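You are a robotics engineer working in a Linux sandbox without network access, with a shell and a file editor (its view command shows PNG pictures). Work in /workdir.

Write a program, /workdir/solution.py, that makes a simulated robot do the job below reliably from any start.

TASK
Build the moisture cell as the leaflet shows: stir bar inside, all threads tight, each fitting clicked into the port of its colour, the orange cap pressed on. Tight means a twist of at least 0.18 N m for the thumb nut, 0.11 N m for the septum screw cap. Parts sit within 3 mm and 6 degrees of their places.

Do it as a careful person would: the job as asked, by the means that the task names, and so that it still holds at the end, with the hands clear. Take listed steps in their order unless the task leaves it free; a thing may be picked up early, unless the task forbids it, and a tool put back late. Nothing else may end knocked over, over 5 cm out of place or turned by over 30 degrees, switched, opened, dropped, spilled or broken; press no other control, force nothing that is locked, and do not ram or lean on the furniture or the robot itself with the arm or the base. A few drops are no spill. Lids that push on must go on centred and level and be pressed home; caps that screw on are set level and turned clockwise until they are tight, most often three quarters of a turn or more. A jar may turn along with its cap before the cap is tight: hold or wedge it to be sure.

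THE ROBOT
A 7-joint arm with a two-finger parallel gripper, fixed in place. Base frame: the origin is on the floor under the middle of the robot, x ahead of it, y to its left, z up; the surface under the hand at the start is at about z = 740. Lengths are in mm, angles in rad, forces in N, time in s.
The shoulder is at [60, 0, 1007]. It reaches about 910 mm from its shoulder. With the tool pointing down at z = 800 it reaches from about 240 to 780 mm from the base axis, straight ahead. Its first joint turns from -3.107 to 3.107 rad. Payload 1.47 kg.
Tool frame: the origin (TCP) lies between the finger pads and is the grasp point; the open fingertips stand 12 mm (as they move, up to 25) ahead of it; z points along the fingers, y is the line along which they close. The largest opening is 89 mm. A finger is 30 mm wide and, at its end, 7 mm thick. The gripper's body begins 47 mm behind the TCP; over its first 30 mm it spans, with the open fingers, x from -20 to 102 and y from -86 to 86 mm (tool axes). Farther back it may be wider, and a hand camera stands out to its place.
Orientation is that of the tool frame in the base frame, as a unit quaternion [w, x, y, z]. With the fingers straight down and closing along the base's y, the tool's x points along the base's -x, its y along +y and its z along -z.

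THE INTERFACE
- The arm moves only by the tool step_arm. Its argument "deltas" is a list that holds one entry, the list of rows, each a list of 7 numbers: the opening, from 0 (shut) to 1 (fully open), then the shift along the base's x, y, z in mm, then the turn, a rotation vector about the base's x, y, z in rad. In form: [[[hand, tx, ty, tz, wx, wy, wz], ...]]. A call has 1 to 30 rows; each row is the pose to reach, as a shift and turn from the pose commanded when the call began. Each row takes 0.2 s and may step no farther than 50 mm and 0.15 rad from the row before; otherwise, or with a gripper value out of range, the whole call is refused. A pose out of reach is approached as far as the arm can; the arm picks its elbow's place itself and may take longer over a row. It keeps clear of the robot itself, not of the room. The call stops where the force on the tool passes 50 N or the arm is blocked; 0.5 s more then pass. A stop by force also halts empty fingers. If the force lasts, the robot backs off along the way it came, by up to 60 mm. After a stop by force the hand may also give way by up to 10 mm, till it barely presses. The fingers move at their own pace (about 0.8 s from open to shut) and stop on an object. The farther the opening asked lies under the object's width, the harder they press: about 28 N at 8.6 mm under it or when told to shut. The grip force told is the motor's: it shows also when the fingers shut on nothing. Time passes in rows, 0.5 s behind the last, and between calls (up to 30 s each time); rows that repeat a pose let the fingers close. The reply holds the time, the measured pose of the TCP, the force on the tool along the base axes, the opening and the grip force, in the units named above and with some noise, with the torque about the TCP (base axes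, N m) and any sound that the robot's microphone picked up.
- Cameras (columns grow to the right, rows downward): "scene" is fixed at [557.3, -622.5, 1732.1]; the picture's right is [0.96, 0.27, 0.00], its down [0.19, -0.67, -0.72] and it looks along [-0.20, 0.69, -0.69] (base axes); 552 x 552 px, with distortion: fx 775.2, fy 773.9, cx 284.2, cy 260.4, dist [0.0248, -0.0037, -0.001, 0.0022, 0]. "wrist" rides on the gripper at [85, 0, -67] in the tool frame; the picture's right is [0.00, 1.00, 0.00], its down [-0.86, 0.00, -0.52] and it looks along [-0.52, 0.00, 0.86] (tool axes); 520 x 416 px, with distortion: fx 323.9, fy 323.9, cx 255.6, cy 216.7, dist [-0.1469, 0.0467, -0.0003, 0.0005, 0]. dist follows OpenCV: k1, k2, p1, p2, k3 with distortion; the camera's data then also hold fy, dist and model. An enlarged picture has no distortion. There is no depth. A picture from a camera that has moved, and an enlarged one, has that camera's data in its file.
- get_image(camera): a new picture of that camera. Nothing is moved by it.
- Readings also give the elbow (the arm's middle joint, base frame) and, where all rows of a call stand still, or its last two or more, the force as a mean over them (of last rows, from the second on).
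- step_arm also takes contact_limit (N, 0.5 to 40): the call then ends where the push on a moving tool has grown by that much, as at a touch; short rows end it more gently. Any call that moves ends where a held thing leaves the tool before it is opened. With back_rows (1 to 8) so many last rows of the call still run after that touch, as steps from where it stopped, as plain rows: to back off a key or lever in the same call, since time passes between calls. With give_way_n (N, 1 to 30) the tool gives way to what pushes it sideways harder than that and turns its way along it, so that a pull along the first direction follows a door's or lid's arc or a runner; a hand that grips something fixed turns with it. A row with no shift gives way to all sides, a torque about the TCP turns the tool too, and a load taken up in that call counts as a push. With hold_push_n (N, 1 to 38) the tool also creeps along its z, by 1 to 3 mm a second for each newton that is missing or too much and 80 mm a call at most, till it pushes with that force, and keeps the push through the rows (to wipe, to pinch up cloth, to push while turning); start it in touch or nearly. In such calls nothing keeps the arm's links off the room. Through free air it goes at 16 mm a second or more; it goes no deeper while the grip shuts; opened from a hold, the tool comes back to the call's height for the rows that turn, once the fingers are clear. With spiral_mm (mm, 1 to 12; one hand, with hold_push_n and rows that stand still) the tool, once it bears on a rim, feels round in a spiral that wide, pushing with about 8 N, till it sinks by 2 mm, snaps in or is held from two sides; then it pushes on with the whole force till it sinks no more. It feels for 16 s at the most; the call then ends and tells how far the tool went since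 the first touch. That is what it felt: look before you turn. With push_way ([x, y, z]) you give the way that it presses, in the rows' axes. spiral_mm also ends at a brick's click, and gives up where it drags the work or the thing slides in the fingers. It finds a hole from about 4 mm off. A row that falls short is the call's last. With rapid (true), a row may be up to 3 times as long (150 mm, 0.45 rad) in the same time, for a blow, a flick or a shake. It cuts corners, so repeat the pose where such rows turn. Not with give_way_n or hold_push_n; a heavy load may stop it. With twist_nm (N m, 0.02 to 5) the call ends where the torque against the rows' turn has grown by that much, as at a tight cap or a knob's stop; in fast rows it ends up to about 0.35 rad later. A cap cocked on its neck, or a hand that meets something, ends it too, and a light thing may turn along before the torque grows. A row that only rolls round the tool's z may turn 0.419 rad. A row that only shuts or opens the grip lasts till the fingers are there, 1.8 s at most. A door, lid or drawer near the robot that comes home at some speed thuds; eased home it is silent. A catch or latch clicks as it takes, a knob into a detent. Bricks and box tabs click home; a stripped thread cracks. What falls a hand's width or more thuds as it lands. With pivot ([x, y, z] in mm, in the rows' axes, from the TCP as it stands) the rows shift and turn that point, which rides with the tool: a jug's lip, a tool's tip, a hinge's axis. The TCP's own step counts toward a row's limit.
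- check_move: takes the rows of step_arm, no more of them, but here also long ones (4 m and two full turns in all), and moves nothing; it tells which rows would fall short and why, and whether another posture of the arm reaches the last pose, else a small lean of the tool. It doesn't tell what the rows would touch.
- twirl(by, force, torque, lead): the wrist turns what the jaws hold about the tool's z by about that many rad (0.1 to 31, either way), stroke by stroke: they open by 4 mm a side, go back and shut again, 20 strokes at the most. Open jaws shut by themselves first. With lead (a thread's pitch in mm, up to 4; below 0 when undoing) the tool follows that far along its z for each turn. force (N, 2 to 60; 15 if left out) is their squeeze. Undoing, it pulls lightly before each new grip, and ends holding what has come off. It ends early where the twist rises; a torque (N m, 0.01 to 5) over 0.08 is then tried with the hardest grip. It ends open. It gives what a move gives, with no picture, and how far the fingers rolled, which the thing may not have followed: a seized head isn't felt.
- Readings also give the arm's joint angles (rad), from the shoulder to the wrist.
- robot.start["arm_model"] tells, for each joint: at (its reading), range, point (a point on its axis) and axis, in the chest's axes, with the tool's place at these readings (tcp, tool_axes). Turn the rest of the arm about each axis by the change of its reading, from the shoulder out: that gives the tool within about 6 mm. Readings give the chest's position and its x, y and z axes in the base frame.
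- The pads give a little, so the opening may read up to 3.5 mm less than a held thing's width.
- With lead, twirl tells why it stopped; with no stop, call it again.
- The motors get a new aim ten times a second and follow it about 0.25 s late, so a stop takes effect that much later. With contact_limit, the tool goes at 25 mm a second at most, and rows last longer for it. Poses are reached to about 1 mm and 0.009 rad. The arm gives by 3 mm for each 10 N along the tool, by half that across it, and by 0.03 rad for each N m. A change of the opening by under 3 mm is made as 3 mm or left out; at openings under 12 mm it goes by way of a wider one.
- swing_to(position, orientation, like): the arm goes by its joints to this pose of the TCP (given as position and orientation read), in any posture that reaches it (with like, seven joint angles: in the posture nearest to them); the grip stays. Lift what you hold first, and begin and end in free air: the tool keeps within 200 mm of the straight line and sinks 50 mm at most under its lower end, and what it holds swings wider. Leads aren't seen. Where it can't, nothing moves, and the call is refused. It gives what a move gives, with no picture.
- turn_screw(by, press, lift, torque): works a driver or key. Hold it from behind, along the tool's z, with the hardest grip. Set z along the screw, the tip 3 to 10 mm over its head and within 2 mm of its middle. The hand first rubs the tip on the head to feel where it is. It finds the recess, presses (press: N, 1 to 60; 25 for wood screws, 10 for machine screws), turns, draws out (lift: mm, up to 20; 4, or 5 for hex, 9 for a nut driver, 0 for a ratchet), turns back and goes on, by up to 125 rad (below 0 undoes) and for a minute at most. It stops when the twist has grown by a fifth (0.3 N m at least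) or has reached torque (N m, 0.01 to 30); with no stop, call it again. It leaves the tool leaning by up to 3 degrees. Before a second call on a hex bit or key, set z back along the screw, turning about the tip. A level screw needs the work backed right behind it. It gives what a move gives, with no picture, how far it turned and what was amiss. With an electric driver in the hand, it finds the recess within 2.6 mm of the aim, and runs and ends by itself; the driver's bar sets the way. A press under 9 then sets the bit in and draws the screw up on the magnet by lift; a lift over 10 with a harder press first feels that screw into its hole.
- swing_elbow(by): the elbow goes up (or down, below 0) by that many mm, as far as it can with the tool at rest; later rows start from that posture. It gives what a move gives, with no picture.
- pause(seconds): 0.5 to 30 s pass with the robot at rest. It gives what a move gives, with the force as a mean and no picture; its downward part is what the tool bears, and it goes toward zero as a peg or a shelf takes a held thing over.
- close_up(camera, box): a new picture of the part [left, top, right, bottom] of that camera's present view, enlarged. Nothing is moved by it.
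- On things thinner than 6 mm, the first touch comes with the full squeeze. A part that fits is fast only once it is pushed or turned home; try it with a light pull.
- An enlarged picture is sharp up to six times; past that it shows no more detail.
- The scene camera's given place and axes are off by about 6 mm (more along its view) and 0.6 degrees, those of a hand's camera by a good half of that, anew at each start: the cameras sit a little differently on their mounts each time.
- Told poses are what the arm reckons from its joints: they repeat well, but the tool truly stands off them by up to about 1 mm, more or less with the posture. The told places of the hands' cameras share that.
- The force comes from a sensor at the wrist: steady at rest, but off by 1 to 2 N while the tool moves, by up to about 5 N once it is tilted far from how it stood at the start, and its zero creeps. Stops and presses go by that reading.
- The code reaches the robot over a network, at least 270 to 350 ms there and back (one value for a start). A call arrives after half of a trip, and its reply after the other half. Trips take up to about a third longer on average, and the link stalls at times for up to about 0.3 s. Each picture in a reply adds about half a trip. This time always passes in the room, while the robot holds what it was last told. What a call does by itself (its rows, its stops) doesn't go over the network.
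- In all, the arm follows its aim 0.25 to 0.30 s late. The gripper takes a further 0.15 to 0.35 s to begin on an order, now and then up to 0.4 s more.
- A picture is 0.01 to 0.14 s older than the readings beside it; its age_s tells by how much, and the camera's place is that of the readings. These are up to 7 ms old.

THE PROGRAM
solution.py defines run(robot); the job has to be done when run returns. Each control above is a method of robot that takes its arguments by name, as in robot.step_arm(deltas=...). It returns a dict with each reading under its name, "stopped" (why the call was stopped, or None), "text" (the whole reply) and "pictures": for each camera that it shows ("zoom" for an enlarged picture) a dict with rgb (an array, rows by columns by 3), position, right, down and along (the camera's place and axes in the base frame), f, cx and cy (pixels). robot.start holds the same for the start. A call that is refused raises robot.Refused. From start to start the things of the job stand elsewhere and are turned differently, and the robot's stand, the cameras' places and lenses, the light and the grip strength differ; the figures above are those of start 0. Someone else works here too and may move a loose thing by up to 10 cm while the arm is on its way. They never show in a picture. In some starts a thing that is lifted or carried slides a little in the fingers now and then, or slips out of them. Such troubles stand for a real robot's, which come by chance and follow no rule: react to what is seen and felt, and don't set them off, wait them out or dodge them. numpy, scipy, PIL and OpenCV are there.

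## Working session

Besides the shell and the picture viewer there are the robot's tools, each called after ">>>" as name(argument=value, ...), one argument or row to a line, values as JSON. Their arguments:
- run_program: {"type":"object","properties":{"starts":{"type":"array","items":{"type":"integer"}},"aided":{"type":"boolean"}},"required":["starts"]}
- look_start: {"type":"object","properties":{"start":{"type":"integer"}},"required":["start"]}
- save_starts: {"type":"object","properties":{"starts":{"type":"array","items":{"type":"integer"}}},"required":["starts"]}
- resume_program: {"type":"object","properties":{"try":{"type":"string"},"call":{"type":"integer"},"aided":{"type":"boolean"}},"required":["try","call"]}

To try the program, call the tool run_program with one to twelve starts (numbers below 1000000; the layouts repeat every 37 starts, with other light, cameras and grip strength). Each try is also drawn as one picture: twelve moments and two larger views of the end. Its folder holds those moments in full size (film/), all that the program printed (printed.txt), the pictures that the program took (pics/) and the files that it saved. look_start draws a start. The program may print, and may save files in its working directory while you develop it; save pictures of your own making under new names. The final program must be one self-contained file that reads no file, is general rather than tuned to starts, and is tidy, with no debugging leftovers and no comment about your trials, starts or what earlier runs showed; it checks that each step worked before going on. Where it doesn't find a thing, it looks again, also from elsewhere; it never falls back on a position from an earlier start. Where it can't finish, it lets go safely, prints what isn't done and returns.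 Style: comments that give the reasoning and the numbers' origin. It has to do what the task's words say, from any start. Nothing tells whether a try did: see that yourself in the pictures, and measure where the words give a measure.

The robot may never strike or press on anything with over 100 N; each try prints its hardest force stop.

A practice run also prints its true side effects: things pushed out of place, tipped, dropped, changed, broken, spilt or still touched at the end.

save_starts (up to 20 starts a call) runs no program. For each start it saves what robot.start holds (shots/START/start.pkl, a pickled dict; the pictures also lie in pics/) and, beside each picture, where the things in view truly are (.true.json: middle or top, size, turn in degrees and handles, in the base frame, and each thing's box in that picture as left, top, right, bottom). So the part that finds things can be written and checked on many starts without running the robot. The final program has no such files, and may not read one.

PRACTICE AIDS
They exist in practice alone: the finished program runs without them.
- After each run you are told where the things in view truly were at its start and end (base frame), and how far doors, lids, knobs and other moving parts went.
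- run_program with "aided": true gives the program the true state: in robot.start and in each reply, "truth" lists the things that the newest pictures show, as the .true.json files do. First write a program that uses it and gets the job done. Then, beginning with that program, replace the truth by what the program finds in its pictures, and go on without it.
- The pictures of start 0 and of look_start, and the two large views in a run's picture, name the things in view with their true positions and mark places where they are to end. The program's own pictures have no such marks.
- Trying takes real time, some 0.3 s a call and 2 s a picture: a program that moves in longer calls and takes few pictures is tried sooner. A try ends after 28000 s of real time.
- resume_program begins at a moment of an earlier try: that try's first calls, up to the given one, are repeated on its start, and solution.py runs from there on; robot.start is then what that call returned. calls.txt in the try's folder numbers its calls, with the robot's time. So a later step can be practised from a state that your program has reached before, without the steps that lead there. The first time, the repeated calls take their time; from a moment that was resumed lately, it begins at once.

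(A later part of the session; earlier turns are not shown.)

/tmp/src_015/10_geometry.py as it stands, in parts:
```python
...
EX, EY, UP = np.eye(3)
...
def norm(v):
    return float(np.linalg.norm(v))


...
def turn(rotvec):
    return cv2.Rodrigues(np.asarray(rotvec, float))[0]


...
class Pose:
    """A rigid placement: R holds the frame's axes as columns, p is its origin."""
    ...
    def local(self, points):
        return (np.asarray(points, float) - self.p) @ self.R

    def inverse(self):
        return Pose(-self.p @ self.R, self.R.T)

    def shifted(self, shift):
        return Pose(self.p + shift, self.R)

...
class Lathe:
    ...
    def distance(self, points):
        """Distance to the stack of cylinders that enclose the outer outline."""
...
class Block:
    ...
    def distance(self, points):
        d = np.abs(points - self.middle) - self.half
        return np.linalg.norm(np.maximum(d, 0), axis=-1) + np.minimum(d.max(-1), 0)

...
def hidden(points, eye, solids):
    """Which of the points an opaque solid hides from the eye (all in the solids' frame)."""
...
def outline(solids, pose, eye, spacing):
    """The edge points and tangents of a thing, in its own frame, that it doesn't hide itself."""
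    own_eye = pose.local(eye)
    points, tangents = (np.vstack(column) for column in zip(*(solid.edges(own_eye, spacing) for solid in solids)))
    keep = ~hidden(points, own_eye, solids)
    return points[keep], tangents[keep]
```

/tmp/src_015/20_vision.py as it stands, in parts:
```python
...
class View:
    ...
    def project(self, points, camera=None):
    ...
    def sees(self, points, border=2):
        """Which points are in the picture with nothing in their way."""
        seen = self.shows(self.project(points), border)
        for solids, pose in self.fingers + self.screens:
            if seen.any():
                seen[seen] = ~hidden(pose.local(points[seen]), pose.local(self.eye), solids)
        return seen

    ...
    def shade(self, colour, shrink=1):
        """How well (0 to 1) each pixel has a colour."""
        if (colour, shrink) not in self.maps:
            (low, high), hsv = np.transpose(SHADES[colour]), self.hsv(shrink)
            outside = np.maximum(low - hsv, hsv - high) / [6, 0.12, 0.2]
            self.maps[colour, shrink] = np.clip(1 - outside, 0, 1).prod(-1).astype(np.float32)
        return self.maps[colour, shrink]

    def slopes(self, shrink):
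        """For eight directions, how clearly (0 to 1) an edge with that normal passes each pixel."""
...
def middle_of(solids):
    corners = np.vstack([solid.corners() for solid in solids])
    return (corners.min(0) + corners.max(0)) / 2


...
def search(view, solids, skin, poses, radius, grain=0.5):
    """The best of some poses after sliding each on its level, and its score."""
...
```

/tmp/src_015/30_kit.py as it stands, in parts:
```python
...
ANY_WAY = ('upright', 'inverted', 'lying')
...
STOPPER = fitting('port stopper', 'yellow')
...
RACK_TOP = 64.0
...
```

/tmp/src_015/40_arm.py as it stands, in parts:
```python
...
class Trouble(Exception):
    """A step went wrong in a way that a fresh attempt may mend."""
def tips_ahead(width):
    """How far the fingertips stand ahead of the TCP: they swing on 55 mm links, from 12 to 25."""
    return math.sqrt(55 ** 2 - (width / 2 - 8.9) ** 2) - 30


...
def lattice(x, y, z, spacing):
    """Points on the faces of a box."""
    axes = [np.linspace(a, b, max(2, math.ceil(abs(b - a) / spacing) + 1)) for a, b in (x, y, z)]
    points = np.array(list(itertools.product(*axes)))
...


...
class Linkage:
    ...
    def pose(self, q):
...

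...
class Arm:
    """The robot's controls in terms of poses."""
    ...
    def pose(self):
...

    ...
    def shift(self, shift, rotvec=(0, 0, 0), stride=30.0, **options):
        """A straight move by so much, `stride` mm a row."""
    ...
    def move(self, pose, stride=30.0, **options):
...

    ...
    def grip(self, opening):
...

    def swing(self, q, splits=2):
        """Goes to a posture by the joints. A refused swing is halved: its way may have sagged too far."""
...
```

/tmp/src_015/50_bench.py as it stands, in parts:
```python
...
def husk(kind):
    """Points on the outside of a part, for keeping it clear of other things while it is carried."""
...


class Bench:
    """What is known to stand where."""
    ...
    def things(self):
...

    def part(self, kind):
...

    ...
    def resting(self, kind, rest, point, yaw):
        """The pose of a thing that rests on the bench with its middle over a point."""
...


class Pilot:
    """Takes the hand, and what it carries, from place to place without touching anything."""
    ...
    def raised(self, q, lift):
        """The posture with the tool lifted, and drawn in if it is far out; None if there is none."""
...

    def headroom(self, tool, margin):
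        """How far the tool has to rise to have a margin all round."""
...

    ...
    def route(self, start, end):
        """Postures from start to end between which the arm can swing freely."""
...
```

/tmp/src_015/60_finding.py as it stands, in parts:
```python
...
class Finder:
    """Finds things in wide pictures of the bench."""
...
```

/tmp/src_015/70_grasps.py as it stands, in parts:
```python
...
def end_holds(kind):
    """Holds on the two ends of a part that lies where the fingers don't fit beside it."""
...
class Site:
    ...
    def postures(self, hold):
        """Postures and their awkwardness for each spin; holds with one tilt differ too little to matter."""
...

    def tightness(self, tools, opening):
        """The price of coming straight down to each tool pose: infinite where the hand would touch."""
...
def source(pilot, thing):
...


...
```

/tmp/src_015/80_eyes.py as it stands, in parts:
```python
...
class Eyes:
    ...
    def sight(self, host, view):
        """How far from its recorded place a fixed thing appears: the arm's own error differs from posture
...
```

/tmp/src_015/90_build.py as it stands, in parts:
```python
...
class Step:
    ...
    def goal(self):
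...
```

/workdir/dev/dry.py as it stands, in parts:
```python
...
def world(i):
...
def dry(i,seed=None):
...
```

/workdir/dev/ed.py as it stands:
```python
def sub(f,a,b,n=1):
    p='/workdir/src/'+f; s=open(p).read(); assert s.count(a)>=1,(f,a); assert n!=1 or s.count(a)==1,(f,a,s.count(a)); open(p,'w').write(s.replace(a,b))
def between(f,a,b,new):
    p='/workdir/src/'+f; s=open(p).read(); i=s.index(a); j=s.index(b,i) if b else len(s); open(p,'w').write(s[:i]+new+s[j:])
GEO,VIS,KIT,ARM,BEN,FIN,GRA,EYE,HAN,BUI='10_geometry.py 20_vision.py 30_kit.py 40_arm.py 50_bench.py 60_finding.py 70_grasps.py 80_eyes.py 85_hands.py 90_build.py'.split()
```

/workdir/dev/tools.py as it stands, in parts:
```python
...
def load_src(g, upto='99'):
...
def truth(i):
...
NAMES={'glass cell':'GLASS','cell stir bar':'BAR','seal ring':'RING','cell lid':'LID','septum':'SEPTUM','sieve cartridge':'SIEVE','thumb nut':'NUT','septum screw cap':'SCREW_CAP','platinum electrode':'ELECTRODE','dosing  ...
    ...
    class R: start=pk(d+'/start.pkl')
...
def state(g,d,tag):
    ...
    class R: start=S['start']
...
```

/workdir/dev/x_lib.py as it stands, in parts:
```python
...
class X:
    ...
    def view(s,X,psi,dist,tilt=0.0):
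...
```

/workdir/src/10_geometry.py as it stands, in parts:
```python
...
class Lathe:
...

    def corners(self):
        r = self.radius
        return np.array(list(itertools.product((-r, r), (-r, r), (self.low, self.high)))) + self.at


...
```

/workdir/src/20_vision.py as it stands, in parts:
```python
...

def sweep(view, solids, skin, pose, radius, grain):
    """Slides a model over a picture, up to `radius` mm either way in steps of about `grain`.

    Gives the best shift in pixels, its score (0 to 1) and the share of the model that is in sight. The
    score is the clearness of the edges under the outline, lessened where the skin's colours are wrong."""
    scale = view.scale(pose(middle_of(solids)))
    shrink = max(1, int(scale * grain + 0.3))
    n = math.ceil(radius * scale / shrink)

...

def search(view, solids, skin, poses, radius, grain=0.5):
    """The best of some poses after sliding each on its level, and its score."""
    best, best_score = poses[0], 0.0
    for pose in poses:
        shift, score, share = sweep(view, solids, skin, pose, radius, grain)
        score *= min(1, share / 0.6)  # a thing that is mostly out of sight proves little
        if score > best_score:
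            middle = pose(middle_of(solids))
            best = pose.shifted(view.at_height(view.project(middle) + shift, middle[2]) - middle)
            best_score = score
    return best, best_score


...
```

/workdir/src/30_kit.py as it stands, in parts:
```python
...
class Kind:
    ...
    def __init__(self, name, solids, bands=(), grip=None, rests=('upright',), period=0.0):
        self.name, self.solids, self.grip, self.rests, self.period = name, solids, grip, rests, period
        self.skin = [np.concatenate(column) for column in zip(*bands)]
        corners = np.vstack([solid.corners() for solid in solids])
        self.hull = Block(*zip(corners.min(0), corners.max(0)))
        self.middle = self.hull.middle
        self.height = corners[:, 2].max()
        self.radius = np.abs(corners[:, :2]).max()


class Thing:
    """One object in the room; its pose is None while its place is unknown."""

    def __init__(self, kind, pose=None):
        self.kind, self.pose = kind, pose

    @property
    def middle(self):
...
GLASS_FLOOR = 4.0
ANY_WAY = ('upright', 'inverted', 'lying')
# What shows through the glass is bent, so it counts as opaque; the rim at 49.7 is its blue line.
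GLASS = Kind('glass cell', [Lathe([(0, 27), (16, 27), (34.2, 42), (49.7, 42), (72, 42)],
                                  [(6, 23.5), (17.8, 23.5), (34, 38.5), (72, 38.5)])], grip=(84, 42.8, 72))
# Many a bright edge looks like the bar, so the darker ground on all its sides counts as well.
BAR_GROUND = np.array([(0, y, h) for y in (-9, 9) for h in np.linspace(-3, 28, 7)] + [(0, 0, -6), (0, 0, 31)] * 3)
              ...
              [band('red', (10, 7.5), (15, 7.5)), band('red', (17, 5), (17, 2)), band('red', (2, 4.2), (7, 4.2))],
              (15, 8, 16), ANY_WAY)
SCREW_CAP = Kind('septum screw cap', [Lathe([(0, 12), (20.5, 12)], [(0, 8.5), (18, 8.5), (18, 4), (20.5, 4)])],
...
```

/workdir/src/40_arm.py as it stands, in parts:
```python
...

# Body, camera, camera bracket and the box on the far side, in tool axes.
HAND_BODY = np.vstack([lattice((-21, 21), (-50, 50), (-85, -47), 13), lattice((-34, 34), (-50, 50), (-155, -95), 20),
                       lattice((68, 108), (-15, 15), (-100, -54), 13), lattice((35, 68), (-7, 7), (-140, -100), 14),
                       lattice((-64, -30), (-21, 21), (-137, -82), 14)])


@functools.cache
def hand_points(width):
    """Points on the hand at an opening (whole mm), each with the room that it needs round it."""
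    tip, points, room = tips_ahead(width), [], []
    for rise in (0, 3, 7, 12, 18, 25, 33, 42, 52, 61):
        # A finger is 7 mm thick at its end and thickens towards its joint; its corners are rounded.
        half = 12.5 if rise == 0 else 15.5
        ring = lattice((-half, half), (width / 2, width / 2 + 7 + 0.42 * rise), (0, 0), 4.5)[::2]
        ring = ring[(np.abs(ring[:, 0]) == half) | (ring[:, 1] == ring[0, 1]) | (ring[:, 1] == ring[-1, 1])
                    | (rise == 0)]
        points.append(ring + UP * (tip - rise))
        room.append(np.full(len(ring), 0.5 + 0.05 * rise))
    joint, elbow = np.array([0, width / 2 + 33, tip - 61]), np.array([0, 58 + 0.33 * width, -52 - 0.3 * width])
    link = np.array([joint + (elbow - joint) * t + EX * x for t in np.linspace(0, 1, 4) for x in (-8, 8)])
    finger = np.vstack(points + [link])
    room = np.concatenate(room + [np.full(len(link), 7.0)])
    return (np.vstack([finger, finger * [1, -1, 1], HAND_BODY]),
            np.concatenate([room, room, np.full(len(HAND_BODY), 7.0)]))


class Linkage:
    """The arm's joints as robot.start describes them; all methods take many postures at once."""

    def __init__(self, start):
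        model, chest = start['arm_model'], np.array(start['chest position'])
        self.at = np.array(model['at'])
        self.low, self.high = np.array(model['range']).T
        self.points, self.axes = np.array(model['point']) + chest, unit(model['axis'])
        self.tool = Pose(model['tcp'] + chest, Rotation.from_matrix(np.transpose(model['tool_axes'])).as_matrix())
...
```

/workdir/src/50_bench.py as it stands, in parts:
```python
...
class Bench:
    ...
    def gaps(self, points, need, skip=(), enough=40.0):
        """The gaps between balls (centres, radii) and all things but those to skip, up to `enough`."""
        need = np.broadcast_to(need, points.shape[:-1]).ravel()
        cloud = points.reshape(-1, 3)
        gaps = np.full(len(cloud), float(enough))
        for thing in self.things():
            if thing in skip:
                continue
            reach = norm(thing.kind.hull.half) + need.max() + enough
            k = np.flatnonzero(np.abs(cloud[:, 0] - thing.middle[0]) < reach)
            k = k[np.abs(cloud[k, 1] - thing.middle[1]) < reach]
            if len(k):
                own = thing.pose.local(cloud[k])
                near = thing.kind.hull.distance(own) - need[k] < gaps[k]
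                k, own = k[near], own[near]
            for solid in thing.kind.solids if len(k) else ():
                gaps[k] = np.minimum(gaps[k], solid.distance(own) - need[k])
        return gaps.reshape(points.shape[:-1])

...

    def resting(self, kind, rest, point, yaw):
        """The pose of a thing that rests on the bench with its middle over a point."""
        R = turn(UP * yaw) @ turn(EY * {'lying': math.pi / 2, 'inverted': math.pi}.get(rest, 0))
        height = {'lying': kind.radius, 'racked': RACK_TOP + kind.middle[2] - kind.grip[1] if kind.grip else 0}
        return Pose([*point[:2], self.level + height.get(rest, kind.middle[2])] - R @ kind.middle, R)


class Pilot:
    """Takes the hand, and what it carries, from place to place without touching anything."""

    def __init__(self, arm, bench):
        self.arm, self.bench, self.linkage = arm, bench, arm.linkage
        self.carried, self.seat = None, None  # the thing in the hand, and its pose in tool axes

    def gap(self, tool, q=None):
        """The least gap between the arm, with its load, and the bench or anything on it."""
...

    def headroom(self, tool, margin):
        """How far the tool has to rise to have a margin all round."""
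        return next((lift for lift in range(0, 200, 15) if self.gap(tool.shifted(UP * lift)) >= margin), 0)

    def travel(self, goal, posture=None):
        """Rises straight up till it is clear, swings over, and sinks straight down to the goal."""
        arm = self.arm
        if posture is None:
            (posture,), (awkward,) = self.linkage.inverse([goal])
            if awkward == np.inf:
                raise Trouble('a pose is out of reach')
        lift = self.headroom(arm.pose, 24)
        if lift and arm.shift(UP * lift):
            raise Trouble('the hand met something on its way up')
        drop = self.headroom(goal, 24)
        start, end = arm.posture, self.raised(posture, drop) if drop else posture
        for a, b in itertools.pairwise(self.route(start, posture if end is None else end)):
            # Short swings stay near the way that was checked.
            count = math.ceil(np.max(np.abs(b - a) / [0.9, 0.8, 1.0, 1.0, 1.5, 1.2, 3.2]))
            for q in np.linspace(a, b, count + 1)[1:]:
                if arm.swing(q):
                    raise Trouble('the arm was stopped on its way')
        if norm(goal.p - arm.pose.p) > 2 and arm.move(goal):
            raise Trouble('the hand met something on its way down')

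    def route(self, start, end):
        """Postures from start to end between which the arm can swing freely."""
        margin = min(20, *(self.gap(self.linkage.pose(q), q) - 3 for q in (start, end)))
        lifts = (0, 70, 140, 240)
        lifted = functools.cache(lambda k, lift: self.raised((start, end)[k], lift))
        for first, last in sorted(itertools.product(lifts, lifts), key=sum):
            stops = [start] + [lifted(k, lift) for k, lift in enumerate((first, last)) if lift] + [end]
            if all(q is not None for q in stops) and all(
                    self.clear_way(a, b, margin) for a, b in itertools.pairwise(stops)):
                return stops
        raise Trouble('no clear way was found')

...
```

```bash
cd /workdir/dev; sed -n 1,70p ../runs/015_start1/log.txt | grep "^#\|STATE" | cut -c1-200; cat > t40.py <<'E'
from tools import *
load_src(globals())
arm,b,S=state(globals(),'015_start1','00')
pilot=Pilot(arm,b); f=Finder(b); f.area=S['area']
base=b.base.pose
print('base',base.p,base.yaw,'shoulder in base',base.local(arm.linkage.shoulder))
for t in b.things(): print(t.kind.name, base.local(t.middle), base.R.T@t.pose.axis)
t=b.part(STOPPER)
site=source(pilot,t)
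for h in end_holds(STOPPER):
    tools=[p*h.tool for p in site.poses]
    q,aw=site.postures(h)
    print(base.R.T@tools[0].axis, base.local(tools[0](UP*tips_ahead(h.width))), aw, site.tightness(tools,h.width+10))
E
python t40.py
```

```text
# find lid 0.64
# find seal ring 0.81
# find drain tube 0.51
# find dosing tip 0.52
# find electrode 0.53
# find port stopper 0.48
# find drying tube 0.52
# find orange cap 0.77
# find sieve cartridge 0.64
# find septum 0.72
# find rack 0.65
# find stopper stand 0.62
# find septum stand 0.63
# find sieve stand 0.44
# find glass cell 0.5
# find thumb nut 0.76
# find thumb nut 0.75
# find septum screw cap 0.72
# find stir bar 0.66
=== STATE 00 call 26
# park port stopper
# drag [505.38  96.6  765.47] [ 0.  0. -1.] [-29.45  -5.72   0.  ]
# find port stopper 0.45
# TROUBLE the fingers can not get at the port stopper
# park port stopper
# plan glass cell (np.float64(1.6422356043594777), np.float64(0.2272070677925302), array([-0.2 ,  0.  , -0.98]), array([-3. ,  0. , 46.8]))
# inspect glass cell [-0.16 -0.54  0.  ] 0.69 0.5
base [427.94 200.35 740.5 ] -1.5705598990055194 shoulder in base [ 200.37 -367.88  266.4 ]
base [ 0.   0.  64.6] [0. 0. 1.]
leaflet [-34.98 299.18 133.  ] [-0. -0.  1.]
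robot [ 200.37 -367.88  106.4 ] [0. 0. 1.]
rack [282.38  25.22  31.5 ] [0. 0. 1.]
stopper stand [270.14 -70.23  13.5 ] [0. 0. 1.]
septum stand [-261.17  -85.54    6.5 ] [0. 0. 1.]
sieve stand [ 189.66 -176.42   12.5 ] [0. 0. 1.]
lid [ -67.25 -148.29   13.5 ] [0. 0. 1.]
seal ring [-421.43 -108.22    5.5 ] [0. 0. 1.]
drain tube [282.45  25.23  54.5 ] [0. 0. 1.]
dosing tip [332.3   31.22  54.5 ] [0. 0. 1.]
electrode [232.7   19.38  57.5 ] [0. 0. 1.]
port stopper [97.36 35.68  7.55] [-0.21 -0.98  0.  ]
drying tube [ 373.48 -183.07   10.  ] [-0.79  0.62  0.  ]
orange cap [223.81 116.62  12.  ] [0. 0. 1.]
sieve cartridge [290.55 143.75  28.3 ] [0. 0. 1.]
septum [-128.13    4.69    8.  ] [0. 0. 1.]
glass cell [-403.22   42.95   35.5 ] [0. 0. 1.]
thumb nut [-376.57 -202.84    7.5 ] [0. 0. 1.]
thumb nut [-54.84 106.03   7.5 ] [0. 0. 1.]
septum screw cap [-181.31  101.7     9.75] [0. 0. 1.]
stir bar [-295.55   27.04    3.5 ] [0.98 0.2  0.  ]
[-0. -0. -1.] [97.36 35.68  0.7 ] [ 0. inf] [inf inf]
[-0. -0. -1.] [97.36 35.68  3.7 ] [ 0. inf] [inf inf]
[-0. -0. -1.] [102.25  34.64   0.7 ] [ 0. inf] [inf inf]
[-0. -0. -1.] [102.25  34.64   3.7 ] [ 0. inf] [inf inf]
[-0. -0. -1.] [92.47 36.71  0.7 ] [ 0. inf] [inf inf]
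[-0. -0. -1.] [92.47 36.71  3.7 ] [ 0. inf] [inf inf]
[-0. -0. -1.] [107.15  33.61   0.7 ] [ 0. inf] [inf inf]
[-0. -0. -1.] [107.15  33.61   3.7 ] [ 0. inf] [inf inf]
[-0. -0. -1.] [87.58 37.75  0.7 ] [ 0. inf] [inf inf]
[-0. -0. -1.] [87.58 37.75  3.7 ] [ 0. inf] [inf inf]
[ 0.24 -0.05 -0.97] [97.36 35.68  4.16] [0.02  inf] [inf inf]
[ 0.24 -0.05 -0.97] [102.25  34.64   4.16] [0.02  inf] [inf inf]
[ 0.24 -0.05 -0.97] [107.15  33.61   4.16] [0.02  inf] [inf inf]
[ 0.24 -0.05 -0.97] [107.15  33.61   7.16] [0.02  inf] [inf inf]
[-0.24  0.05 -0.97] [97.36 35.68  4.16] [0.07  inf] [inf inf]
[-0.24  0.05 -0.97] [92.47 36.71  4.16] [0.07  inf] [inf inf]
[-0.24  0.05 -0.97] [87.58 37.75  4.16] [0.07  inf] [inf inf]
[-0.24  0.05 -0.97] [87.58 37.75  7.16] [0.07  inf] [inf inf]
[-0. -0. -1.] [97.36 35.68  0.7 ] [ 0. inf] [inf inf]
[-0. -0. -1.] [97.36 35.68  3.7 ] [ 0. inf] [inf inf]
[-0. -0. -1.] [102.25  34.64   0.7 ] [ 0. inf] [inf inf]
[-0. -0. -1.] [102.25  34.64   3.7 ] [ 0. inf] [inf inf]
[-0. -0. -1.] [92.47 36.71  0.7 ] [ 0. inf] [inf inf]
[-0. -0. -1.] [92.47 36.71  3.7 ] [ 0. inf] [inf inf]
[-0. -0. -1.] [107.15  33.61   0.7 ] [ 0. inf] [inf inf]
[-0. -0. -1.] [107.15  33.61   3.7 ] [ 0. inf] [inf inf]
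[-0. -0. -1.] [87.58 37.75  0.7 ] [ 0. inf] [inf inf]
[-0. -0. -1.] [87.58 37.75  3.7 ] [ 0. inf] [inf inf]
[-0.24  0.05 -0.97] [97.36 35.68  4.16] [0.07  inf] [inf inf]
[-0.24  0.05 -0.97] [92.47 36.71  4.16] [0.07  inf] [inf inf]
[-0.24  0.05 -0.97] [87.58 37.75  4.16] [0.07  inf] [inf inf]
[-0.24  0.05 -0.97] [87.58 37.75  7.16] [0.07  inf] [inf inf]
[ 0.24 -0.05 -0.97] [97.36 35.68  4.16] [0.02  inf] [inf inf]
[ 0.24 -0.05 -0.97] [102.25  34.64   4.16] [0.02  inf] [inf inf]
[ 0.24 -0.05 -0.97] [107.15  33.61   4.16] [0.02  inf] [inf inf]
[ 0.24 -0.05 -0.97] [107.15  33.61   7.16] [0.02  inf] [inf inf]
```

```bash
cd /workdir/dev; cat > t41.py <<'E'
from tools import *
load_src(globals())
for i in (1,5,6,8,9,11,12,13,14,15,16,17):
    arm,b,S=state(globals(),f'015_start{i}','00')
    T=truth(i); base=b.base.pose
    out=[]
    for t in b.parts:
        if t.pose is None: out.append((t.kind.name,None)); continue
        c=[x for x in T if x['name'] in NAMES and globals()[NAMES[x['name']]] is t.kind]
        if not c: continue
        d=min(norm((np.array(x['centre'])-t.middle)[:2]) for x in c)
        room=b.room(t.pose(husk(t.kind)),0,(t,)+((b.stands[0],) if 'racked' in t.kind.rests else ()))
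        if d>6 or room<15: out.append((t.kind.name,round(d),round(room,1)))
    print(i,out)
E
python t41.py
```

```text
1 [('port stopper', 0, -0.2)]
5 [('sieve cartridge', 0, -0.1)]
6 [('lid', 0, 14.8), ('drying tube', 1, 13.5)]
8 [('lid', 1, 9.3)]
9 [('lid', 1, 14.3), ('drying tube', 0, 5.0)]
11 [('drying tube', 0, 4.9)]
12 [('septum', 1, 2.6)]
13 [('port stopper', 1, 14.2), ('glass cell', 0, -0.1)]
14 [('lid', 1, 9.7), ('drying tube', 0, 12.3), ('sieve cartridge', 1, 3.7)]
15 [('drying tube', 1, 8.3)]
16 [('sieve cartridge', 1, 8.0)]
17 [('lid', 1, 12.5)]
```

```bash
cd /workdir/dev; ls ../shots; cat > t42.py <<'E'
from tools import *
load_src(globals())
import dry
for i in range(18):
    if i<14:
        S=dry.world(i)
        class R: start=S['start']
        arm=Arm(R); b=Bench(arm.linkage.shoulder); b.level=S['level']
        for t,p in zip([b.base,b.leaflet]+b.stands+b.parts,S['poses']): t.pose=p and Pose(*p)
    else: arm,b,S=state(globals(),f'015_start{i}','00')
    base=b.base.pose; out=[]
    for t in b.parts:
        if t.pose is None or 'racked' in t.kind.rests: continue
        for o in b.things():
            if o is t: continue
            g=min(s.distance(o.pose.local(t.pose(husk(t.kind)))).min() for s in o.kind.solids)
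            if g<20: out.append('%s-%s %.0f %s'%(t.kind.name,o.kind.name,g,base.local(t.middle)[:2].round() if o is b.base else ''))
    print(i,'; '.join(out))
E
python t42.py
```

```text
0
1
10
11
12
13
14
15
16
17
18
19
2
3
4
5
6
7
8
9
0 port stopper-base 19 [ 75. -97.]
1 port stopper-base -0 [97. 36.]; septum-base 20 [-128.    5.]
2 lid-base 14 [  17. -163.]; drying tube-stopper stand 7 ; sieve cartridge-base 4 [97. 52.]; septum-septum stand 17 ; thumb nut-stir bar 20 
3 port stopper-sieve stand 10 
4 
5 sieve cartridge-base 0 [ 94. -42.]
6 lid-base 15 [ -53. -140.]; drying tube-orange cap 13 ; orange cap-drying tube 15 
7 lid-base 7 [-111. -150.]; port stopper-stopper stand 1 
8 lid-base 10 [   1. -153.]
9 lid-base 14 [ -54. -132.]; drying tube-base 15 [145.  32.]; drying tube-rack 5 ; drying tube-stopper stand 14 
10 lid-base 17 [  -9. -134.]; orange cap-base 20 [131.  23.]
11 drying tube-stopper stand 5 
12 septum-base 2 [-67.  70.]
13 port stopper-rack 16 ; glass cell-base -1 [-126.   51.]
14 lid-base 10 [  30. -151.]; drying tube-stopper stand 12 ; sieve cartridge-sieve stand 4 
15 lid-base 19 [  -6. -159.]; drying tube-rack 8 ; drying tube-stopper stand 9 
16 sieve cartridge-sieve stand 8 
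17 lid-base 12 [ -10. -156.]
```

```bash
cd /workdir/dev; cat > e50.py <<'E'
from ed import *
# ---- geometry: support function
sub(GEO,'''    def corners(self):
        r = self.radius
''','''    def extent(self, way):
        """How far it reaches in a direction."""
        return float((self.outer @ [way[2], math.hypot(*way[:2])]).max() + self.at @ way)

    def corners(self):
        r = self.radius
''')
sub(GEO,'''    def corners(self):
        return np.array(list(itertools.product(*self.spans)))
''','''    def extent(self, way):
        return float(self.middle @ way + self.half @ np.abs(way))

    def corners(self):
        return np.array(list(itertools.product(*self.spans)))
''')
sub(KIT,'''        self.radius = np.abs(corners[:, :2]).max()

''','''        self.radius = np.abs(corners[:, :2]).max()
        self.size = norm(self.hull.half)

    def extent(self, way):
        return max(solid.extent(way) for solid in self.solids)

    def placed(self, middle, R):
        return Pose(middle - R @ self.middle, R)

''')
sub(KIT,"""ANY_WAY = ('upright', 'inverted', 'lying')
""","""ANY_WAY = ('upright', 'inverted', 'lying')
# The tilt of the axis in each rest. A tipped glass or septum rests on the edge of its foot and on its shoulder.
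TILTS = {'upright': 0, 'racked': 0, 'tipped': 1.16, 'lying': math.pi / 2, 'inverted': math.pi}
""")
sub(KIT,"""[(6, 23.5), (17.8, 23.5), (34, 38.5), (72, 38.5)])], grip=(84, 42.8, 72))""","""[(6, 23.5), (17.8, 23.5), (34, 38.5), (72, 38.5)])],
             (), (84, 42.8, 72), ('upright', 'tipped', 'lying'))""")
sub(KIT,"""(15, 8, 16), ANY_WAY)""","""(15, 8, 16), ANY_WAY + ('tipped',))""")
# ---- vision: score maps
between(VIS,'def sweep(','def search(','''def score_map(view, solids, skin, pose, radius, grain):
    """Slides a model over a picture, up to `radius` mm either way in steps of about `grain`.

    Gives the scores (0 to 1), the pixels to a step and the share of the model that is in sight. A score
    is the clearness of the edges under the outline, lessened where the skin's colours are wrong."""
    scale = view.scale(pose(middle_of(solids)))
    shrink = max(1, int(scale * grain + 0.3))
    n = math.ceil(radius * scale / shrink)
    blank = np.zeros((2 * n + 1, 2 * n + 1), np.float32)

    def mean_of(maps, pixels):
        total = blank.copy()
        for image, (u, v) in zip(maps, np.round((pixels + 0.5) / shrink - 0.5).astype(int).tolist()):
            left, top = max(u - n, 0), max(v - n, 0)
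            patch = image[top:v + n + 1, left:u + n + 1]
            top, left = top - v + n, left - u + n
            total[top:top + patch.shape[0], left:left + patch.shape[1]] += patch
        return total / len(pixels)

    points, tangents = outline(solids, pose, view.eye, max(1.5, 2.5 * shrink / scale))
    seen = view.sees(pose(points))
    if seen.sum() < 8:
        return blank, shrink, 0.0
    share = seen.mean()
    pixels, normals = view.normals(pose(points[seen]), tangents[seen] @ pose.R.T)
    ways = np.round(np.arctan2(normals[:, 1], normals[:, 0]) * 8 / math.pi).astype(int) % 8
    scores = mean_of([view.slopes(shrink)[way] for way in ways], pixels)
    if skin:
        colours, spots = skin
        seen = view.sees(pose(spots)) & ~hidden(spots, pose.local(view.eye), solids)
        if not seen.any():
            return blank, shrink, 0.0
        scores *= mean_of([view.shade(colour, shrink) for colour in colours[seen]], view.project(pose(spots[seen]))) ** 2
    return scores, shrink, share


def sweep(view, solids, skin, pose, radius, grain):
    """The best shift of a model in pixels, its score and the share of the model that is in sight."""
    scores, shrink, share = score_map(view, solids, skin, pose, radius, grain)
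    v, u = np.unravel_index(np.argmax(scores), scores.shape)
    return (np.array([u, v], float) - len(scores) // 2) * shrink, float(scores[v, u]), share


''')
# ---- arm: hand points with a finer body for tight places
between(ARM,'# Body, camera, camera bracket','class Linkage','''# Body, camera, camera bracket and the box on the far side, in tool axes.
HAND_BODY = [((-21, 21), (-50, 50), (-85, -47)), ((-34, 34), (-50, 50), (-155, -95)), ((68, 108), (-15, 15), (-100, -54)),
             ((35, 68), (-7, 7), (-140, -100)), ((-64, -30), (-21, 21), (-137, -82))]


@functools.cache
def hand_points(width, tight=False):
    """Points on the hand at an opening (whole mm), each with the room that it needs round it.

    For tight places the margins are smaller, and the points closer so that no stud slips between them."""
    tip, points, room = tips_ahead(width), [], []
    for rise in (0, 3, 7, 12, 18, 25, 33, 42, 52, 61):
        # A finger is 7 mm thick at its end and thickens towards its joint; its corners are rounded.
        half = 12.5 if rise == 0 else 15.5
        ring = lattice((-half, half), (width / 2, width / 2 + 7 + 0.42 * rise), (0, 0), 4.5)[::2]
        ring = ring[(np.abs(ring[:, 0]) == half) | (ring[:, 1] == ring[0, 1]) | (ring[:, 1] == ring[-1, 1])
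                    | (rise == 0)]
        points.append(ring + UP * (tip - rise))
        room.append(np.full(len(ring), (0.5 + 0.05 * rise) * (0.4 if tight else 1)))
    joint, elbow = np.array([0, width / 2 + 33, tip - 61]), np.array([0, 58 + 0.33 * width, -52 - 0.3 * width])
    link = np.array([joint + (elbow - joint) * t + EX * x for t in np.linspace(0, 1, 6) for x in (-8, 0, 8)])
    finger = np.vstack(points + [link])
    room = np.concatenate(room + [np.full(len(link), 5.0 if tight else 7.0)])
    body = np.vstack([lattice(*spans, 7.5 if tight else 13) for spans in HAND_BODY])
    return (np.vstack([finger, finger * [1, -1, 1], body]),
            np.concatenate([room, room, np.full(len(body), 3.0 if tight else 7.0)]))


''')
# ---- bench
between(BEN,'    def resting(','class Pilot','''    def resting(self, kind, rest, point, yaw):
        """The pose of a thing that rests on the bench, or in the rack, with its middle over a point."""
        R = turn(UP * yaw) @ turn(EY * TILTS[rest])
        origin = RACK_TOP - kind.grip[1] if rest == 'racked' else 0 if rest == 'upright' else kind.extent(-R[2])
        return kind.placed([*point[:2], self.level + origin + R[2] @ kind.middle], R)


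''')
sub(BEN,'reach = norm(thing.kind.hull.half) + need.max()','reach = thing.kind.size + need.max()')
sub(BEN,'''in tool axes

    def gap(self, tool, q=None):
        """The least gap between the arm, with its load, and the bench or anything on it."""
        points, need = hand_points(round(self.arm.width))
''','''in tool axes
        self.blocked = []  # tool poses on the way to which the hand has met something unforeseen

    def gap(self, tool, q=None, width=None):
        """The least gap between the arm, with its load, and the bench or anything on it."""
        points, need = hand_points(round(self.arm.width if width is None else width))
''')
between(BEN,'    def headroom(','    def route(','''    def headroom(self, tool, margin, width=None):
        """How far the tool has to rise to have a margin all round."""
        return next((lift for lift in range(0, 200, 15) if self.gap(tool.shifted(UP * lift), None, width) >= margin), 0)

    def rise(self, lift):
        if lift and (stopped := self.arm.shift(UP * lift)):
            raise Trouble(f'the hand stopped on its way up ({stopped})')

    def set_jaws(self, opening):
        """Opens or shuts the empty fingers, higher up if they have no room for that here."""
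        self.rise(max(self.headroom(self.arm.pose, 8, width) for width in np.linspace(self.arm.width, opening, 4)))
        self.arm.grip(opening)

    def travel(self, goal, posture=None):
        """Rises straight up till it is clear, swings over, and sinks straight down to the goal.

        The goal's posture is the nearest to the one given, or else the easiest."""
        arm = self.arm
        (posture,), (awkward,) = self.linkage.inverse([goal], posture)
        if norm(self.linkage.pose(posture).p - goal.p) > 3:
            raise Trouble('a pose is out of reach')
        self.rise(self.headroom(arm.pose, 24))
        drop = self.headroom(goal, 24)
        start, end = arm.posture, self.raised(posture, drop) if drop else posture
        for a, b in itertools.pairwise(self.route(start, posture if end is None else end)):
            # Short swings stay near the way that was checked.
            count = math.ceil(np.max(np.abs(b - a) / [0.9, 0.8, 1.0, 1.0, 1.5, 1.2, 3.2]))
            for q in np.linspace(a, b, count + 1)[1:]:
                if stopped := arm.swing(q):
                    raise Trouble(f'the arm stopped on its way ({stopped})')
        if norm(goal.p - arm.pose.p) > 2 and (stopped := arm.move(goal)):
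            raise Trouble(f'the hand stopped on its way down ({stopped})')

''')
sub(BEN,'''    def travel(self, goal, posture=None):''','''    def travel(self, goal, posture):''')
sub(BEN,'''        The goal's posture is the nearest to the one given, or else the easiest."""''','''        It ends in the posture for the goal that is nearest to the one given."""''')
sub(BEN,'(posture,), (awkward,) = self.linkage.inverse([goal], posture)','(posture,), _ = self.linkage.inverse([goal], posture)')
E
python e50.py; grep -n "travel(" ../src/*; grep -n "hull.half" ../src/*
```

```text
../src/50_bench.py:119:    def travel(self, goal, posture):
../src/50_bench.py:157:                    self.travel(poses[k], postures[k])
../src/85_hands.py:60:        pilot.travel(lookouts[k], postures[k])
../src/85_hands.py:104:        pilot.travel(tool, posture)
../src/85_hands.py:155:        self.pilot.travel(above, arm.linkage.inverse([above], posture)[0][0])
../src/85_hands.py:174:        self.pilot.travel(above, arm.linkage.inverse([above], coming.posture)[0][0])
../src/90_build.py:267:        self.pilot.travel(above, arm.linkage.inverse([above], coming.posture)[0][0])
../src/30_kit.py:23:        self.size = norm(self.hull.half)
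../src/60_finding.py:107:        size = 2 * min(kind.hull.half[:2])
../src/60_finding.py:129:        kind, size = thing.kind, norm(thing.kind.hull.half)
../src/70_grasps.py:74:    width, holds = 2 * kind.hull.half[2], []
../src/70_grasps.py:179:        if room[k] > norm(thing.kind.hull.half[:2]) + 25 and all(norm(points[k] - spot) > 110 for spot in spots):
../src/80_eyes.py:187:        view.screens = self.bench.screens(view.eye, goal(kind.middle), norm(kind.hull.half) + 15, (thing,))
```

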